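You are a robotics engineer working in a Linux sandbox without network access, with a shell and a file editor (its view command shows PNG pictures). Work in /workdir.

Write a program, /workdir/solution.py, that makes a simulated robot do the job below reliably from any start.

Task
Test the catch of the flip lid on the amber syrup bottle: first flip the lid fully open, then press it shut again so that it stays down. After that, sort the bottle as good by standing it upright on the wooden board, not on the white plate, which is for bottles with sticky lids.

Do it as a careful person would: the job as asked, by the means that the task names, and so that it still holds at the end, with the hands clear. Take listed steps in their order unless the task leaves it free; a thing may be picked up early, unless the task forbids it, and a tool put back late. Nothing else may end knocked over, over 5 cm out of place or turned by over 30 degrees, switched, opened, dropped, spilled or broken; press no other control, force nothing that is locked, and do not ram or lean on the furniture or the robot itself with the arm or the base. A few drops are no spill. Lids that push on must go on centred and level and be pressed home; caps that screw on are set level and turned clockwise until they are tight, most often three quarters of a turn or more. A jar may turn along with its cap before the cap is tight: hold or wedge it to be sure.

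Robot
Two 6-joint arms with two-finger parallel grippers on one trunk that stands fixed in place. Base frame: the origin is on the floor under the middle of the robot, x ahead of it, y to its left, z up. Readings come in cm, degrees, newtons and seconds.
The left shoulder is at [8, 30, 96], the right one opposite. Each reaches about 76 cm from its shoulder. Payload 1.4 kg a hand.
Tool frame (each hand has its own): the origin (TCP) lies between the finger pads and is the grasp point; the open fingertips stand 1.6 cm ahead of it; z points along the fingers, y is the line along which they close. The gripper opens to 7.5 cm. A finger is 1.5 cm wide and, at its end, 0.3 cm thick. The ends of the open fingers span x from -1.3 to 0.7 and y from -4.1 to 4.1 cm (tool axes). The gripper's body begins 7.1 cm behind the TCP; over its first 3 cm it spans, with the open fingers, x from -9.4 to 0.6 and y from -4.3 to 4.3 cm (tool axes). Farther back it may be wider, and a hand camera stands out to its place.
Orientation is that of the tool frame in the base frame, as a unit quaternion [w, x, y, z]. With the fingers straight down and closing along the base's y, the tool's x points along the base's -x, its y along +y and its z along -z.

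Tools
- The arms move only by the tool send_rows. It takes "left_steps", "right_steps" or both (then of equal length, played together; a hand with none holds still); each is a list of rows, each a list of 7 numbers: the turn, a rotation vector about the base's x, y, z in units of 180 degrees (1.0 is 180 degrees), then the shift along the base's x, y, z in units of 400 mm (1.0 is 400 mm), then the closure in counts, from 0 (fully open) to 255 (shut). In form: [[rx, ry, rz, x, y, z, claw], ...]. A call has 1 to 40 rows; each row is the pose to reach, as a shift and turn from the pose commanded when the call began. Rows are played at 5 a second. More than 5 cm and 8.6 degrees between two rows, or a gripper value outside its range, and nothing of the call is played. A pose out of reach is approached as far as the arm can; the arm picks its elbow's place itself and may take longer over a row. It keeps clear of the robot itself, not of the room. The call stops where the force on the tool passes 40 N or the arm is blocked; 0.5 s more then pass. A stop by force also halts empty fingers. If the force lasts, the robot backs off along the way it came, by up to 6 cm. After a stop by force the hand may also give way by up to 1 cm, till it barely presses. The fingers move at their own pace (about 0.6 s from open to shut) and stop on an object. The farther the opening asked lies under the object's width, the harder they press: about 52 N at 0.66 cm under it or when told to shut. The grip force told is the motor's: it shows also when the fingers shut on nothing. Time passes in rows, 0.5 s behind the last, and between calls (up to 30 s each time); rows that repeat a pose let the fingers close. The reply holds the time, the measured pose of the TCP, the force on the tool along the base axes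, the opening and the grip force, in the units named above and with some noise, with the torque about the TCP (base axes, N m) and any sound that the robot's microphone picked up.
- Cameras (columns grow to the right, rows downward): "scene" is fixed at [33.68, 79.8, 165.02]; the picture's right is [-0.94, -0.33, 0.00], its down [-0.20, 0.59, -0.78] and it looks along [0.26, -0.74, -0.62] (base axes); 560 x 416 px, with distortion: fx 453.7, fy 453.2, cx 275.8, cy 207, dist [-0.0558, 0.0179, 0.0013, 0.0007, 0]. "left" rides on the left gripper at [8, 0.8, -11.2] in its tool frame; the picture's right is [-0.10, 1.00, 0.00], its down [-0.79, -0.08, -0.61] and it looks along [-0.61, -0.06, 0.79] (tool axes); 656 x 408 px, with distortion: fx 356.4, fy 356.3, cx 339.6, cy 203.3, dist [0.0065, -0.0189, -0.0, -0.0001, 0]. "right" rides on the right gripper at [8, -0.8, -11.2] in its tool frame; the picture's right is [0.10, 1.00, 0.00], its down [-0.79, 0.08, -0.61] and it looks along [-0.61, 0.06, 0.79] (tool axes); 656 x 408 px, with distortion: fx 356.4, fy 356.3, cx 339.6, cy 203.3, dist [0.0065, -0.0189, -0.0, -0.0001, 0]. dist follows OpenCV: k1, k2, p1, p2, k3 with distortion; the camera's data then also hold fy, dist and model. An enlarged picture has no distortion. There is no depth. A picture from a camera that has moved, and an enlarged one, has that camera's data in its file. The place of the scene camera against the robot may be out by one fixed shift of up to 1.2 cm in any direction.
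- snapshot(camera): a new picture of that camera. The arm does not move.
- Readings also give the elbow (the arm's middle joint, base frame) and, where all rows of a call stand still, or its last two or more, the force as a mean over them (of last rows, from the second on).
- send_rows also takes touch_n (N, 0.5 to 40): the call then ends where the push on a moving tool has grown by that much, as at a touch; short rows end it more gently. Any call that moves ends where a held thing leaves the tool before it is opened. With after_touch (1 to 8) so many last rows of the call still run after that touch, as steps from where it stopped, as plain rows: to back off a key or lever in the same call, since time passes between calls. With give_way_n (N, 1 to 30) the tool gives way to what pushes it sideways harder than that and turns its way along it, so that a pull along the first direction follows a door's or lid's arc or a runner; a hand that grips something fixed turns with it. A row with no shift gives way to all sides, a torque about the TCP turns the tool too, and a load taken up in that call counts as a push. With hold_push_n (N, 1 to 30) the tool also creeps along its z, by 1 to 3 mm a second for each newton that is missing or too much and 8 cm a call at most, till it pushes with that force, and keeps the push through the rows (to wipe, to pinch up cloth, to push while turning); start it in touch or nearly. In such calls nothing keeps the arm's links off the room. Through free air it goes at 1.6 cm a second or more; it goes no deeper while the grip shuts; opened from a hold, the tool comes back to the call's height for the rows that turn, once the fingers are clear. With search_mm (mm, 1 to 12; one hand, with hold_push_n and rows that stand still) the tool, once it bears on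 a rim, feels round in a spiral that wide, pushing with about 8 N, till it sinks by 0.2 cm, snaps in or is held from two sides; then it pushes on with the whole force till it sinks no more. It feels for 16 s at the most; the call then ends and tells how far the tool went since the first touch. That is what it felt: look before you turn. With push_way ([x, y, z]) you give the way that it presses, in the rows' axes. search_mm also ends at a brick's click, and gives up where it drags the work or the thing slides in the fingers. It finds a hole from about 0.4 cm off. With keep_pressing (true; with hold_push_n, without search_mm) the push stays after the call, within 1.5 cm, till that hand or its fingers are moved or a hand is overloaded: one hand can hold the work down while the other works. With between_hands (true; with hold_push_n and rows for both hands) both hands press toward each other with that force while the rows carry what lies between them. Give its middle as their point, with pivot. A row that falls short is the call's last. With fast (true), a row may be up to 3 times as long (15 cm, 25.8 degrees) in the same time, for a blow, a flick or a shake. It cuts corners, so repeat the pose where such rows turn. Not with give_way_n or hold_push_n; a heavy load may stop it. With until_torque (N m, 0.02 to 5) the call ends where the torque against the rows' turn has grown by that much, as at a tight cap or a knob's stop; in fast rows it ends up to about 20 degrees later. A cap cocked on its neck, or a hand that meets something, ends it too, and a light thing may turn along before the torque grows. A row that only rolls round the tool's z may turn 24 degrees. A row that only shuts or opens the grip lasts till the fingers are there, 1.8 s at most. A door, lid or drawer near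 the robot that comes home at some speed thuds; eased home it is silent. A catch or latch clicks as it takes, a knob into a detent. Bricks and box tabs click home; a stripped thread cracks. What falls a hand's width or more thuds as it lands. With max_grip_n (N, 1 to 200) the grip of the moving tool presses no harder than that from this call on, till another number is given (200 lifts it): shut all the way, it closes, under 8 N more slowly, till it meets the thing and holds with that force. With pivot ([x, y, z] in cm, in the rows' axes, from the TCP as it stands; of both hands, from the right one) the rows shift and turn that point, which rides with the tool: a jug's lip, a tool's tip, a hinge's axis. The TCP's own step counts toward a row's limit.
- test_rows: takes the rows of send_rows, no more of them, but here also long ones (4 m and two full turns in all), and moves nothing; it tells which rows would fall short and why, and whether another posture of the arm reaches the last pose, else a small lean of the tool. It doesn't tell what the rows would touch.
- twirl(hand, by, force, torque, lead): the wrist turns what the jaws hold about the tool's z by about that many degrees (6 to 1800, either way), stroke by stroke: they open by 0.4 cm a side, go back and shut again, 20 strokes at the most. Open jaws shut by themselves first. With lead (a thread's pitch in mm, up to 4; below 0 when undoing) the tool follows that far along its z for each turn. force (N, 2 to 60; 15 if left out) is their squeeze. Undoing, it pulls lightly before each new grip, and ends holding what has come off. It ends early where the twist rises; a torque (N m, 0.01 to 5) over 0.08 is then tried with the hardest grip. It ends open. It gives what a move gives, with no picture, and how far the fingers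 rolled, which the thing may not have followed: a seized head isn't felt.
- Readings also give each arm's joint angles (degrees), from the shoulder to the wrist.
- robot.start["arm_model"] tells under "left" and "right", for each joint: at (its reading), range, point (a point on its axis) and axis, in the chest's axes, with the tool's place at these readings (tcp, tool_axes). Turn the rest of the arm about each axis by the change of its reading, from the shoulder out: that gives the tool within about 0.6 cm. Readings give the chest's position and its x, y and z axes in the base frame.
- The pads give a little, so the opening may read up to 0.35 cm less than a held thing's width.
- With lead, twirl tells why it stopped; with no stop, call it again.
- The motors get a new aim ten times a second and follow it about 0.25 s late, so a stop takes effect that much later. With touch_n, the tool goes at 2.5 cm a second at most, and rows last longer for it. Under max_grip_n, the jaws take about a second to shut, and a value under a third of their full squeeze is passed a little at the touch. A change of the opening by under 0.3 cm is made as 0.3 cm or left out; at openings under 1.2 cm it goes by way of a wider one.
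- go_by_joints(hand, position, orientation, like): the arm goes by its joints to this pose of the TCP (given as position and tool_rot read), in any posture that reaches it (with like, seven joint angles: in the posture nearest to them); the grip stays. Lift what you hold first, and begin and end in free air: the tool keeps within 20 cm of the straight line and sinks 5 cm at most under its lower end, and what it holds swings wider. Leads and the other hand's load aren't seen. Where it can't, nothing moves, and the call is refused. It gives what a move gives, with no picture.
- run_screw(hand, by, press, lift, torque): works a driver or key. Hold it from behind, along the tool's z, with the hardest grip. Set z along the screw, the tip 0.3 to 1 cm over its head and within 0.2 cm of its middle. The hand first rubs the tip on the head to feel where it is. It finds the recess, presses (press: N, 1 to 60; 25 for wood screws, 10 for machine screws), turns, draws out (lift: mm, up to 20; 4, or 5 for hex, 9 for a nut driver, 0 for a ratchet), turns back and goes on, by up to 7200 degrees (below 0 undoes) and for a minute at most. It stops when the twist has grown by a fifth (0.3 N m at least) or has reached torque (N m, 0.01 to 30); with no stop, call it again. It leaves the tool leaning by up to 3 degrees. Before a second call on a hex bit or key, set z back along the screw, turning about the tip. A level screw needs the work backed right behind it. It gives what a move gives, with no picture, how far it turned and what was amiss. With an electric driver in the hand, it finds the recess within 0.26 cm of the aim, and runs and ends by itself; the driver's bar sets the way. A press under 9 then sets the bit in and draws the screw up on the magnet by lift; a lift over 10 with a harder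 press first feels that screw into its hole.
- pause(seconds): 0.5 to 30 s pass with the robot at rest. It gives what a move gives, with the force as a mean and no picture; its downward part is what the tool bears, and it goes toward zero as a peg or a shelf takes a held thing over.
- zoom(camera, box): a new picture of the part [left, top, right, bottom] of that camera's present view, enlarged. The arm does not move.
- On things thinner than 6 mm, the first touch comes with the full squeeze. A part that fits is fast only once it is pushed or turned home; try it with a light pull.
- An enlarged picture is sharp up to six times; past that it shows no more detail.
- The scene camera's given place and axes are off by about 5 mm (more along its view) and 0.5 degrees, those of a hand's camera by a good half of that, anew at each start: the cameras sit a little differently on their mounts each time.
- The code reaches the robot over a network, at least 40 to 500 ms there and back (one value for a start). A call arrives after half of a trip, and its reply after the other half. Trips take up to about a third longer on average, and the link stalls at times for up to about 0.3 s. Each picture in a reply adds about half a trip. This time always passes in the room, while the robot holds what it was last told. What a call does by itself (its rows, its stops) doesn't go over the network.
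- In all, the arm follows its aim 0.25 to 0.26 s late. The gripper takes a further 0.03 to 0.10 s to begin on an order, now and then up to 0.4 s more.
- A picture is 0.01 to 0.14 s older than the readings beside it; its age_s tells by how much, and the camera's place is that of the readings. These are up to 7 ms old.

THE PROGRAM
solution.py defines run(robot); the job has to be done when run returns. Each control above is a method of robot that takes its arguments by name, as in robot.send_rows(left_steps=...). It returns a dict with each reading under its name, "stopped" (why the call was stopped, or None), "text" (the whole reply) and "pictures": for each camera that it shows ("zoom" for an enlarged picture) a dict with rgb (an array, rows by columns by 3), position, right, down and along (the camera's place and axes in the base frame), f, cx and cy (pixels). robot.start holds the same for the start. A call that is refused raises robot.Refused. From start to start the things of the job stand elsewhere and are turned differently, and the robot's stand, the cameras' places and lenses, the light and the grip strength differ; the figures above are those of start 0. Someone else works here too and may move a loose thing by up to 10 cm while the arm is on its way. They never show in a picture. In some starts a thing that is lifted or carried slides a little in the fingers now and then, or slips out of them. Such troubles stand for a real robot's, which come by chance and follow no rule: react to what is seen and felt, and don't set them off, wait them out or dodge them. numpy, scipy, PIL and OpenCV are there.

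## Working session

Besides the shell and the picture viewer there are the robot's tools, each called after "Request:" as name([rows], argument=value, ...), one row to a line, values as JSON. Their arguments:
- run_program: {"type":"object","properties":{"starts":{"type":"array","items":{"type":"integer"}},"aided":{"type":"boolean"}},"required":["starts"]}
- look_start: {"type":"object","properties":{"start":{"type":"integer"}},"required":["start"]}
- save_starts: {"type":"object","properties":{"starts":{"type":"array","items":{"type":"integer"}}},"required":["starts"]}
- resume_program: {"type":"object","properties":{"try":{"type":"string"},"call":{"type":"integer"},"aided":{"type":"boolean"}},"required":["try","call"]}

Start 0 reads:
time: 0.0
left_position: [30.21, 29.81, 88.93]
left_tool_rot: [-0.008, 0.003, 1.0, -0.004]
left_ft_force: [0.1, 0.6, 0.0]
left_ft_torque: [-0.03, 0.01, 0.01]
left_finger_gap: 7.5
left_finger_force: 0.0
left_joint angles: [0.2, 7.7, 0.0, 117.7, 55.6, 89.6, -0.2]
left_elbow: [11.49, 29.99, 122.19]
right_position: [30.29, -30.04, 88.42]
right_tool_rot: [-0.006, 0.0, 1.0, 0.003]
right_ft_force: [0.1, -0.7, -0.5]
right_ft_torque: [-0.02, 0.02, 0.0]
right_finger_gap: 7.5
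right_finger_force: 0.1
right_joint angles: [-0.3, 8.1, 0.0, 118.4, 54.2, 89.7, -0.2]
right_elbow: [11.71, -30.0, 122.11]
chest position: [-0.0, 0.01, 96.0]
chest axes: [[1.0, 0.0, 0.0], [0.0, 1.0, 0.0], [0.0, 0.0, 1.0]]
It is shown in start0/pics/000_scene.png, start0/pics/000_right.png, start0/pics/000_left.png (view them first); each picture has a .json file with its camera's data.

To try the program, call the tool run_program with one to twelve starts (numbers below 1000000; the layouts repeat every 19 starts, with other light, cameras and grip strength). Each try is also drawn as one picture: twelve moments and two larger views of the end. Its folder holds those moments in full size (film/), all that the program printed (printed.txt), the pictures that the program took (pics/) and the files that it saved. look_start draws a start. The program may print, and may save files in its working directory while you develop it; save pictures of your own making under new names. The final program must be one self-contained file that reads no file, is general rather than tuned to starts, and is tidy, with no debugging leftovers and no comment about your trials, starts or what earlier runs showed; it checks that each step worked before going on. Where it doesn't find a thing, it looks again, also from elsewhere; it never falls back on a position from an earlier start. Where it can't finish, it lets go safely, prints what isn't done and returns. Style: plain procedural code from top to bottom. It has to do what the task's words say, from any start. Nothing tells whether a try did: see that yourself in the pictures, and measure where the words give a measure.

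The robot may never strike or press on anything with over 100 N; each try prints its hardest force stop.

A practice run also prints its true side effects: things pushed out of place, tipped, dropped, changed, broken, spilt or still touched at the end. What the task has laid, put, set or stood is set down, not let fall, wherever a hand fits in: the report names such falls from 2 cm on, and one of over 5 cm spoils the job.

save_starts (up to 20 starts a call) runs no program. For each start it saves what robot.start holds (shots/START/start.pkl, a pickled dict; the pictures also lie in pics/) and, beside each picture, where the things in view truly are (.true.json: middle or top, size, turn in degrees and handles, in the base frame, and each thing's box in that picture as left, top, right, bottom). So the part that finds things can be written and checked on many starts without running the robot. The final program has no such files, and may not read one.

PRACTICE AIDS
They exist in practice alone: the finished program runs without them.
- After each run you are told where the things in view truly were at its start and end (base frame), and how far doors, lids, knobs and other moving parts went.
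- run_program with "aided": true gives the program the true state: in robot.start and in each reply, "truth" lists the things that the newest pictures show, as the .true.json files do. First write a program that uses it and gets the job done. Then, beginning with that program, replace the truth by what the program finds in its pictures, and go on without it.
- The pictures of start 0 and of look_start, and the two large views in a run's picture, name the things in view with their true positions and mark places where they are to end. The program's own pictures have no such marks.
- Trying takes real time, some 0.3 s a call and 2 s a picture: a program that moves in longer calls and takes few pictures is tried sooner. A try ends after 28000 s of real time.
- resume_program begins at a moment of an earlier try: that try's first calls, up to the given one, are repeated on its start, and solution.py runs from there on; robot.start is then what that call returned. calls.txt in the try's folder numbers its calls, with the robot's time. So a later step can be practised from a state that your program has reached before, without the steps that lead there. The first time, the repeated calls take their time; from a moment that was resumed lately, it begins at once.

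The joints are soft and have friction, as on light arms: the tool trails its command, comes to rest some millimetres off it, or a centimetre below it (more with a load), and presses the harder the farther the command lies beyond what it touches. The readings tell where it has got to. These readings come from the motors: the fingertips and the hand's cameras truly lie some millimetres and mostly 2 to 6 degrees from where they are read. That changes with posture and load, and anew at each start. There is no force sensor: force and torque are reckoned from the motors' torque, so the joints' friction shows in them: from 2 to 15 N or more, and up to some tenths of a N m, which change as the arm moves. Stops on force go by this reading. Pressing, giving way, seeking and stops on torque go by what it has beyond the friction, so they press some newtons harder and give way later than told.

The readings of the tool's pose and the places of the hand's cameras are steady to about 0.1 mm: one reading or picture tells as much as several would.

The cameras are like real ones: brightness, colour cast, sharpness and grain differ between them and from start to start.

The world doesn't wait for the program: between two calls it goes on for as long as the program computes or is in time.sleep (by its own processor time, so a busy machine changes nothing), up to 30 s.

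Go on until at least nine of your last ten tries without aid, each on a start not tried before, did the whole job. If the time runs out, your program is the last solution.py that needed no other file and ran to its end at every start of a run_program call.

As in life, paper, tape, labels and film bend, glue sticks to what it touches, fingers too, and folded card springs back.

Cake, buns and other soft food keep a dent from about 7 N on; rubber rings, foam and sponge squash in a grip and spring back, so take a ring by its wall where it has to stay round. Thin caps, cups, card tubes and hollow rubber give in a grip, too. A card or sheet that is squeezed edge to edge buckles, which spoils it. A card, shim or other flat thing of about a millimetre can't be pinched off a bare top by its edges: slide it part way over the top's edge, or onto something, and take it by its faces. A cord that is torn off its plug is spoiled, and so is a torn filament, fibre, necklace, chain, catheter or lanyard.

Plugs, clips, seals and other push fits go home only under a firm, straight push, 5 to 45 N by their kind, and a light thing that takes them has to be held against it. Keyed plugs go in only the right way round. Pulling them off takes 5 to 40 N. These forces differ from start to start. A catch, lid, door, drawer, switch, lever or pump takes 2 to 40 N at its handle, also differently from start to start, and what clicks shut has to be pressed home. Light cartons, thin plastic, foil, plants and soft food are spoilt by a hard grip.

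```bash
cd /workdir; ls -laR . | head -50; cat start0/pics/*.json; nproc; python3 -c "import cv2,scipy,numpy;print(cv2.__version__,scipy.__version__,numpy.__version__)"; pip list 2>/dev/null
```

```text
.:
total 16
drwxr-xr-x  4 agent agent 4096 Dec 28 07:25 .
drwxr-xr-x 22 root  root  4096 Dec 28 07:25 ..
drwxr-xr-x  2 agent agent 4096 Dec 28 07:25 pics
drwxr-xr-x  3 agent agent 4096 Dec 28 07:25 start0

./pics:
total 8
drwxr-xr-x 2 agent agent 4096 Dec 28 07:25 .
drwxr-xr-x 4 agent agent 4096 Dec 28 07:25 ..

./start0:
total 12
drwxr-xr-x 3 agent agent 4096 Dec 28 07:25 .
drwxr-xr-x 4 agent agent 4096 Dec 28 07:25 ..
drwxr-xr-x 2 agent agent 4096 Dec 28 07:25 pics

./start0/pics:
total 1100
drwxr-xr-x 2 agent agent   4096 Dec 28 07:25 .
drwxr-xr-x 3 agent agent   4096 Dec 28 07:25 ..
-rw-r--r-- 1 agent agent    274 Jan  1  1970 000_left.json
-rw-r--r-- 1 agent agent 339725 Jan  1  1970 000_left.png
-rw-r--r-- 1 agent agent    272 Jan  1  1970 000_right.json
-rw-r--r-- 1 agent agent 360014 Jan  1  1970 000_right.png
-rw-r--r-- 1 agent agent    274 Jan  1  1970 000_scene.json
-rw-r--r-- 1 agent agent 402919 Jan  1  1970 000_scene.png
{"position": [22.35, 30.7, 100.22], "right": [0.1042, 0.9945, -0.0092], "down": [0.7961, -0.0778, 0.6002], "along": [0.5962, -0.0699, -0.7998], "f": 356.4, "cx": 339.6, "cy": 203.3, "fy": 356.3, "dist": [0.0065, -0.0189, -0.0, -0.0001, 0], "model": "radial", "age_s": 0.023}{"position": [22.37, -30.85, 99.68], "right": [-0.0968, 0.9953, 0.0064], "down": [0.7944, 0.0735, 0.603], "along": [0.5996, 0.0635, -0.7977], "f": 356.4, "cx": 339.6, "cy": 203.3, "fy": 356.3, "dist": [0.0065, -0.0189, -0.0, -0.0001, 0], "model": "radial", "age_s": 0.041}{"position": [33.68, 79.8, 165.02], "right": [-0.9445, -0.3286, 0.0], "down": [-0.2039, 0.5861, -0.7842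], "along": [0.2576, -0.7406, -0.6206], "f": 453.7, "cx": 275.8, "cy": 207.0, "fy": 453.2, "dist": [-0.0558, 0.0179, 0.0013, 0.0007, 0], "model": "radial", "age_s": 0.063}2
4.12.0 1.16.1 2.3.5
```

View /workdir/start0/pics/000_scene.png

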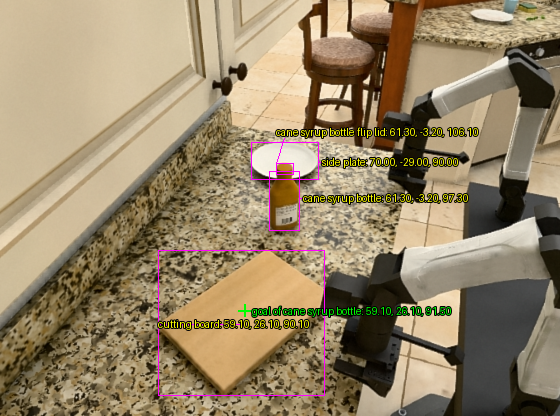

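View /workdir/start0/pics/000_right.png

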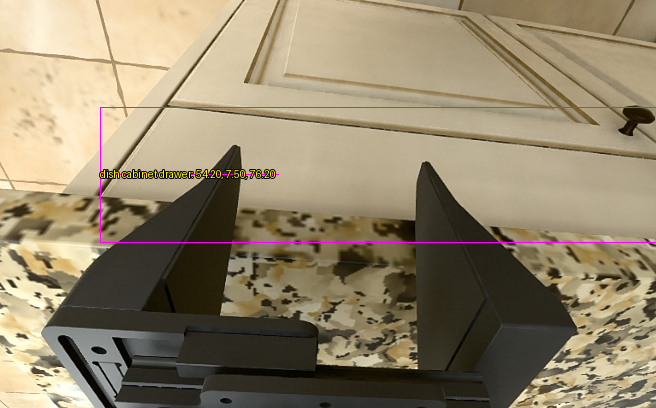

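View /workdir/start0/pics/000_left.png

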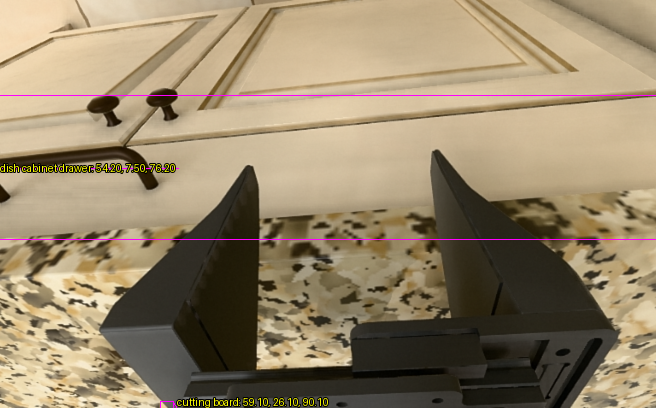

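Request:
save_starts(starts=[0,1,2,3,4,5,6,7,8,9,10,11,12,13,14,15,16,17,18])

```text
shots/0: start.pkl, pics/000_scene.true.json, pics/000_right.true.json, pics/000_left.true.json
shots/1: start.pkl, pics/000_scene.true.json, pics/000_right.true.json, pics/000_left.true.json
shots/2: start.pkl, pics/000_scene.true.json, pics/000_right.true.json, pics/000_left.true.json
shots/3: start.pkl, pics/000_scene.true.json, pics/000_right.true.json, pics/000_left.true.json
shots/4: start.pkl, pics/000_scene.true.json, pics/000_right.true.json, pics/000_left.true.json
shots/5: start.pkl, pics/000_scene.true.json, pics/000_right.true.json, pics/000_left.true.json
shots/6: start.pkl, pics/000_scene.true.json, pics/000_right.true.json, pics/000_left.true.json
shots/7: start.pkl, pics/000_scene.true.json, pics/000_right.true.json, pics/000_left.true.json
shots/8: start.pkl, pics/000_scene.true.json, pics/000_right.true.json, pics/000_left.true.json
shots/9: start.pkl, pics/000_scene.true.json, pics/000_right.true.json, pics/000_left.true.json
shots/10: start.pkl, pics/000_scene.true.json, pics/000_right.true.json, pics/000_left.true.json
shots/11: start.pkl, pics/000_scene.true.json, pics/000_right.true.json, pics/000_left.true.json
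shots/12: start.pkl, pics/000_scene.true.json, pics/000_right.true.json, pics/000_left.true.json
shots/13: start.pkl, pics/000_scene.true.json, pics/000_right.true.json, pics/000_left.true.json
shots/14: start.pkl, pics/000_scene.true.json, pics/000_right.true.json, pics/000_left.true.json
shots/15: start.pkl, pics/000_scene.true.json, pics/000_right.true.json, pics/000_left.true.json
shots/16: start.pkl, pics/000_scene.true.json, pics/000_right.true.json, pics/000_left.true.json
shots/17: start.pkl, pics/000_scene.true.json, pics/000_right.true.json, pics/000_left.true.json
shots/18: start.pkl, pics/000_scene.true.json, pics/000_right.true.json, pics/000_left.true.json
```

```bash
cd /workdir; ls -R shots/0; cat shots/0/pics/*.true.json; python3 -c "
import pickle,pprint
s=pickle.load(open('shots/0/start.pkl','rb'))
for k,v in s.items():
    if k=='pictures':
        for c,p in v.items(): print(c,{a:(b if a!='rgb' else b.shape) for a,b in p.items()})
    else: print(k, v)
"
```

```text
shots/0:
pics
start.pkl

shots/0/pics:
000_left.json
000_left.png
000_left.true.json
000_right.json
000_right.png
000_right.true.json
000_scene.json
000_scene.png
000_scene.true.json
{"time_s": 0.0, "things": [{"name": "cane syrup bottle flip lid", "centre": [61.3, -3.2, 106.1], "handles": [[62.6, -4.9, 105.8]], "moves": "turns", "axis": [-0.79, -0.61, 0.0], "pivot": [60.1, -1.7, 105.7], "now": -0.0, "shut_open": [0.0, 150.0]}, {"name": "cane syrup bottle", "centre": [61.3, -3.2, 97.3], "size": [7.2, 4.6, 16.6], "yaw": 38.0, "tilt": 0, "foot_top_z": [89.0, 105.6]}, {"name": "cutting board", "centre": [59.1, 26.1, 90.1], "size": [30.0, 20.0, 2.2], "yaw": -116.0, "tilt": 0, "foot_top_z": [89.0, 91.2], "box": [160, 401, 173, 421]}, {"name": "dish cabinet drawer", "centre": [54.2, 7.5, 76.2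], "handles": [[33.6, 7.5, 78.0]], "moves": "slides", "axis": [-1.0, 0.0, 0.0], "now": 0.0, "shut_open": [0.0, 39.0], "box": [-5, 95, 684, 239]}, {"name": "side plate", "centre": [70.0, -29.0, 90.0], "size": [20.0, 19.7, 2.0], "yaw": 0.0, "tilt": 0, "foot_top_z": [89.0, 91.0]}]}{"time_s": 0.0, "things": [{"name": "cane syrup bottle flip lid", "centre": [61.3, -3.2, 106.1], "handles": [[62.6, -4.9, 105.8]], "moves": "turns", "axis": [-0.79, -0.61, 0.0], "pivot": [60.1, -1.7, 105.7], "now": -0.0, "shut_open": [0.0, 150.0]}, {"name": "cane syrup bottle", "centre": [61.3, -3.2, 97.3], "size": [7.2, 4.6, 16.6], "yaw": 38.0, "tilt": 0, "foot_top_z": [89.0, 105.6]}, {"name": "cutting board", "centre": [59.1, 26.1, 90.1], "size": [30.0, 20.0, 2.2], "yaw": -116.0, "tilt": 0, "foot_top_z": [89.0, 91.2]}, {"name": "dish cabinet drawer", "centre": [54.2, 7.5, 76.2], "handles": [[33.6, 7.5, 78.0]], "moves": "slides", "axis": [-1.0, 0.0, 0.0], "now": 0.0, "shut_open": [0.0, 39.0], "box": [100, 107, 684, 242]}, {"name": "side plate", "centre": [70.0, -29.0, 90.0], "size": [20.0, 19.7, 2.0], "yaw": 0.0, "tilt": 0, "foot_top_z": [89.0, 91.0]}]}{"time_s": 0.0, "things": [{"name": "cane syrup bottle flip lid", "centre": [61.3, -3.2, 106.1], "handles": [[62.6, -4.9, 105.8]], "moves": "turns", "axis": [-0.79, -0.61, 0.0], "pivot": [60.1, -1.7, 105.7], "now": -0.0, "shut_open": [0.0, 150.0], "box": [276, 163, 293, 174]}, {"name": "cane syrup bottle", "centre": [61.3, -3.2, 97.3], "size": [7.2, 4.6, 16.6], "yaw": 38.0, "tilt": 0, "foot_top_z": [89.0, 105.6], "box": [269, 171, 299, 230]}, {"name": "cutting board", "centre": [59.1, 26.1, 90.1], "size": [30.0, 20.0, 2.2], "yaw": -116.0, "tilt": 0, "foot_top_z": [89.0, 91.2], "box": [158, 250, 324, 395]}, {"name": "dish cabinet drawer", "centre":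 [54.2, 7.5, 76.2], "handles": [[33.6, 7.5, 78.0]], "moves": "slides", "axis": [-1.0, 0.0, 0.0], "now": 0.0, "shut_open": [0.0, 39.0]}, {"name": "side plate", "centre": [70.0, -29.0, 90.0], "size": [20.0, 19.7, 2.0], "yaw": 0.0, "tilt": 0, "foot_top_z": [89.0, 91.0], "box": [251, 142, 318, 179]}]}stopped None
text time: 0.0
left_position: [30.21, 29.81, 88.93]
left_tool_rot: [-0.008, 0.003, 1.0, -0.004]
left_ft_force: [0.1, 0.6, 0.0]
left_ft_torque: [-0.03, 0.01, 0.01]
left_finger_gap: 7.5
left_finger_force: 0.0
left_joint angles: [0.2, 7.7, 0.0, 117.7, 55.6, 89.6, -0.2]
left_elbow: [11.49, 29.99, 122.19]
right_position: [30.29, -30.04, 88.42]
right_tool_rot: [-0.006, 0.0, 1.0, 0.003]
right_ft_force: [0.1, -0.7, -0.5]
right_ft_torque: [-0.02, 0.02, 0.0]
right_finger_gap: 7.5
right_finger_force: 0.1
right_joint angles: [-0.3, 8.1, 0.0, 118.4, 54.2, 89.7, -0.2]
right_elbow: [11.71, -30.0, 122.11]
chest position: [-0.0, 0.01, 96.0]
chest axes: [[1.0, 0.0, 0.0], [0.0, 1.0, 0.0], [0.0, 0.0, 1.0]]
time 0.0
left_position [30.21, 29.81, 88.93]
left_tool_rot [-0.008, 0.003, 1.0, -0.004]
left_ft_force [0.1, 0.6, 0.0]
left_ft_torque [-0.03, 0.01, 0.01]
left_finger_gap 7.5
left_finger_force 0.0
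left_joint angles [0.2, 7.7, 0.0, 117.7, 55.6, 89.6, -0.2]
left_elbow [11.49, 29.99, 122.19]
right_position [30.29, -30.04, 88.42]
right_tool_rot [-0.006, 0.0, 1.0, 0.003]
right_ft_force [0.1, -0.7, -0.5]
right_ft_torque [-0.02, 0.02, 0.0]
right_finger_gap 7.5
right_finger_force 0.1
right_joint angles [-0.3, 8.1, 0.0, 118.4, 54.2, 89.7, -0.2]
right_elbow [11.71, -30.0, 122.11]
chest position [-0.0, 0.01, 96.0]
chest axes [[1.0, 0.0, 0.0], [0.0, 1.0, 0.0], [0.0, 0.0, 1.0]]
scene {'position': array([ 33.68,  79.8 , 165.02]), 'right': array([-0.9445, -0.3286,  0.    ]), 'down': array([-0.2039,  0.5861, -0.7842]), 'along': array([ 0.2576, -0.7406, -0.6206]), 'f': 453.7, 'cx': 275.8, 'cy': 207.0, 'fy': 453.2, 'dist': array([-0.0558,  0.0179,  0.0013,  0.0007,  0.    ]), 'model': 'radial', 'age_s': 0.063, 'rgb': (416, 560, 3)}
right {'position': array([ 22.37, -30.85,  99.68]), 'right': array([-0.0968,  0.9953,  0.0064]), 'down': array([0.7944, 0.0735, 0.603 ]), 'along': array([ 0.5996,  0.0635, -0.7977]), 'f': 356.4, 'cx': 339.6, 'cy': 203.3, 'fy': 356.3, 'dist': array([ 0.0065, -0.0189, -0.    , -0.0001,  0.    ]), 'model': 'radial', 'age_s': 0.041, 'rgb': (408, 656, 3)}
left {'position': array([ 22.35,  30.7 , 100.22]), 'right': array([ 0.1042,  0.9945, -0.0092]), 'down': array([ 0.7961, -0.0778,  0.6002]), 'along': array([ 0.5962, -0.0699, -0.7998]), 'f': 356.4, 'cx': 339.6, 'cy': 203.3, 'fy': 356.3, 'dist': array([ 0.0065, -0.0189, -0.    , -0.0001,  0.    ]), 'model': 'radial', 'age_s': 0.023, 'rgb': (408, 656, 3)}
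arm_model {'left': {'at': [0.18, 7.68, 0.0, 117.67, 55.57, 89.59, -0.22], 'range': [[-148.0, 173.0], [-88.0, 118.0], [0.0, 0.0], [2.0, 175.0], [-88.0, 88.0], [2.0, 178.0], [-118.0, 118.0]], 'point': [[6.0, 30.0, -4.09], [8.0, 29.99, 0.0], [8.0, 29.99, 0.0], [11.53, 29.98, 26.16], [34.98, 29.91, 16.88], [38.81, 29.9, 9.42], [34.8, 29.89, 5.95]], 'axis': [[0.0, 0.0, -1.0], [0.0031, 1.0, 0.0], [0.0, 0.0, 0.0], [0.0031, 1.0, 0.0], [0.0031, 1.0, 0.0], [0.9999, -0.0031, -0.0161], [0.0162, 0.0071, 0.9998]], 'slides': [False, False, False, False, False, False, False], 'tcp': [30.19, 29.82, -7.07], 'tool_axes': [[-0.9998, 0.007, 0.0161], [0.0068, 1.0, -0.0072], [-0.0162, -0.0071, -0.9998]]}, 'right': {'at': [-0.28, 8.11, 0.0, 118.38, 54.23, 89.66, -0.25], 'range': [[-148.0, 173.0], [-88.0, 118.0], [0.0, 0.0], [2.0, 175.0], [-88.0, 88.0], [2.0, 178.0], [-118.0, 118.0]], 'point': [[6.0, -30.0, -4.09], [8.0, -30.01, 0.0], [8.0, -30.01, 0.0], [11.72, -30.03, 26.14], [34.99, -30.14, 16.39], [38.84, -30.16, 8.94], [34.85, -30.12, 5.46]], 'axis': [[0.0, 0.0, 1.0], [0.0048, 1.0, 0.0], [0.0, 0.0, 0.0], [0.0048, 1.0, 0.0], [0.0048, 1.0, 0.0], [-0.9999, 0.0048, 0.0127], [-0.0126, 0.006, -0.9999]], 'slides': [False, False, False, False, False, False, False], 'tcp': [30.29, -30.04, -7.58], 'tool_axes': [[-0.9999, 0.0006, 0.0126], [0.0006, 1.0, 0.006], [-0.0126, 0.006, -0.9999]]}}
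```

```bash
cd /workdir; mkdir -p w; python3 -c "
import pickle,cv2,numpy as np,json
ims=[]
for i in range(19):
    s=pickle.load(open(f'shots/{i}/start.pkl','rb'))
    im=s['pictures']['scene']['rgb'][:,:,::-1].copy()
    print(i,im.shape,s['pictures']['scene']['position'],s['pictures']['scene']['along'],s['left_position'],s['right_position'],s['chest position'] if 'chest position' in s else '')
    cv2.putText(im,str(i),(10,30),0,1,(0,0,255),2)
    ims.append(cv2.resize(im,(560,416)))
ims.append(ims[0]*0)
cv2.imwrite('w/a.png',np.vstack([np.hstack(ims[r*3:r*3+3]) for r in range(3)]))
cv2.imwrite('w/b.png',np.vstack([np.hstack((ims+ims)[9+r*3:9+r*3+3]) for r in range(4)]))
"
```

```text
0 (416, 560, 3) [ 33.68  79.8  165.02] [ 0.2576 -0.7406 -0.6206] [30.21, 29.81, 88.93] [30.29, -30.04, 88.42] [-0.0, 0.01, 96.0]
1 (416, 560, 3) [ -6.55 -53.19 156.61] [ 0.5178  0.594  -0.6157] [30.78, 30.09, 88.54] [30.32, -29.93, 88.47] [-0.01, -0.0, 95.99]
2 (416, 560, 3) [-17.99  86.82 177.65] [ 0.5266 -0.6315 -0.5692] [30.56, 30.01, 88.58] [30.83, -29.73, 88.52] [0.01, 0.02, 96.01]
3 (416, 560, 3) [  4.47   0.4  149.56] [ 0.6878  0.0307 -0.7253] [30.58, 30.0, 103.31] [23.66, -46.29, 103.45] [0.01, -0.0, 96.01]
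4 (416, 560, 3) [ 45.57 -85.84 161.46] [-0.0986  0.8588 -0.5027] [30.57, 29.87, 103.31] [23.81, -46.16, 103.41] [-0.0, 0.02, 96.01]
5 (416, 560, 3) [-35.21  91.95 227.1 ] [ 0.4947 -0.479  -0.7251] [30.6, 29.92, 88.51] [30.7, -30.04, 88.46] [0.0, -0.02, 96.01]
6 (416, 560, 3) [ 42.02  75.83 159.47] [ 0.0657 -0.8045 -0.5903] [30.67, 30.01, 88.55] [30.63, -29.96, 88.45] [0.01, 0.02, 95.99]
7 (416, 560, 3) [ 16.86 -44.81 178.9 ] [ 0.3125  0.4368 -0.8435] [30.7, 30.04, 88.54] [30.64, -30.19, 88.44] [0.01, -0.01, 96.0]
8 (416, 560, 3) [ 41.1  -56.12 179.64] [ 0.0693  0.7399 -0.6691] [30.64, 30.04, 88.55] [30.78, -30.0, 88.49] [0.01, -0.01, 96.0]
9 (416, 560, 3) [ -29.3  -112.49  194.62] [ 0.4414  0.7009 -0.5603] [30.58, 30.28, 88.5] [30.73, -29.8, 88.46] [-0.0, 0.0, 95.99]
10 (416, 560, 3) [ -0.79 -80.95 191.84] [ 0.2818  0.6493 -0.7064] [30.68, 30.03, 88.48] [30.77, -30.21, 88.45] [-0.01, 0.0, 96.0]
11 (416, 560, 3) [  3.59 -82.38 186.82] [ 0.34    0.625  -0.7027] [30.67, 30.01, 88.58] [30.65, -30.1, 88.44] [0.0, 0.01, 96.01]
12 (416, 560, 3) [ 16.65 -59.69 164.01] [ 0.3288  0.6319 -0.7018] [30.6, 29.99, 88.5] [30.69, -30.02, 88.45] [0.01, -0.0, 95.99]
13 (416, 560, 3) [  9.35  90.79 194.59] [ 0.3411 -0.6294 -0.6982] [30.7, 30.05, 88.49] [30.65, -30.19, 88.45] [-0.0, 0.0, 96.02]
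14 (416, 560, 3) [ 29.92  64.52 176.54] [ 0.1843 -0.6791 -0.7105] [30.88, 29.94, 88.57] [30.56, -30.25, 88.42] [0.0, -0.0, 96.0]
15 (416, 560, 3) [ -2.09 -46.34 182.92] [ 0.3717  0.413  -0.8315] [30.62, 30.22, 103.35] [23.72, -46.34, 103.49] [0.01, 0.01, 96.0]
16 (416, 560, 3) [ 43.75 -96.68 207.65] [ 0.0116  0.7561 -0.6544] [30.6, 30.14, 103.21] [23.73, -46.36, 103.49] [-0.0, -0.0, 96.0]
17 (416, 560, 3) [-18.29 -60.68 190.74] [ 0.4818  0.4962 -0.7223] [30.56, 30.04, 88.46] [30.61, -29.96, 88.42] [0.01, 0.0, 96.01]
18 (416, 560, 3) [ 14.91 -64.24 157.18] [ 0.348   0.6986 -0.6251] [30.71, 30.23, 88.45] [30.55, -30.23, 88.41] [-0.02, 0.03, 95.98]
```

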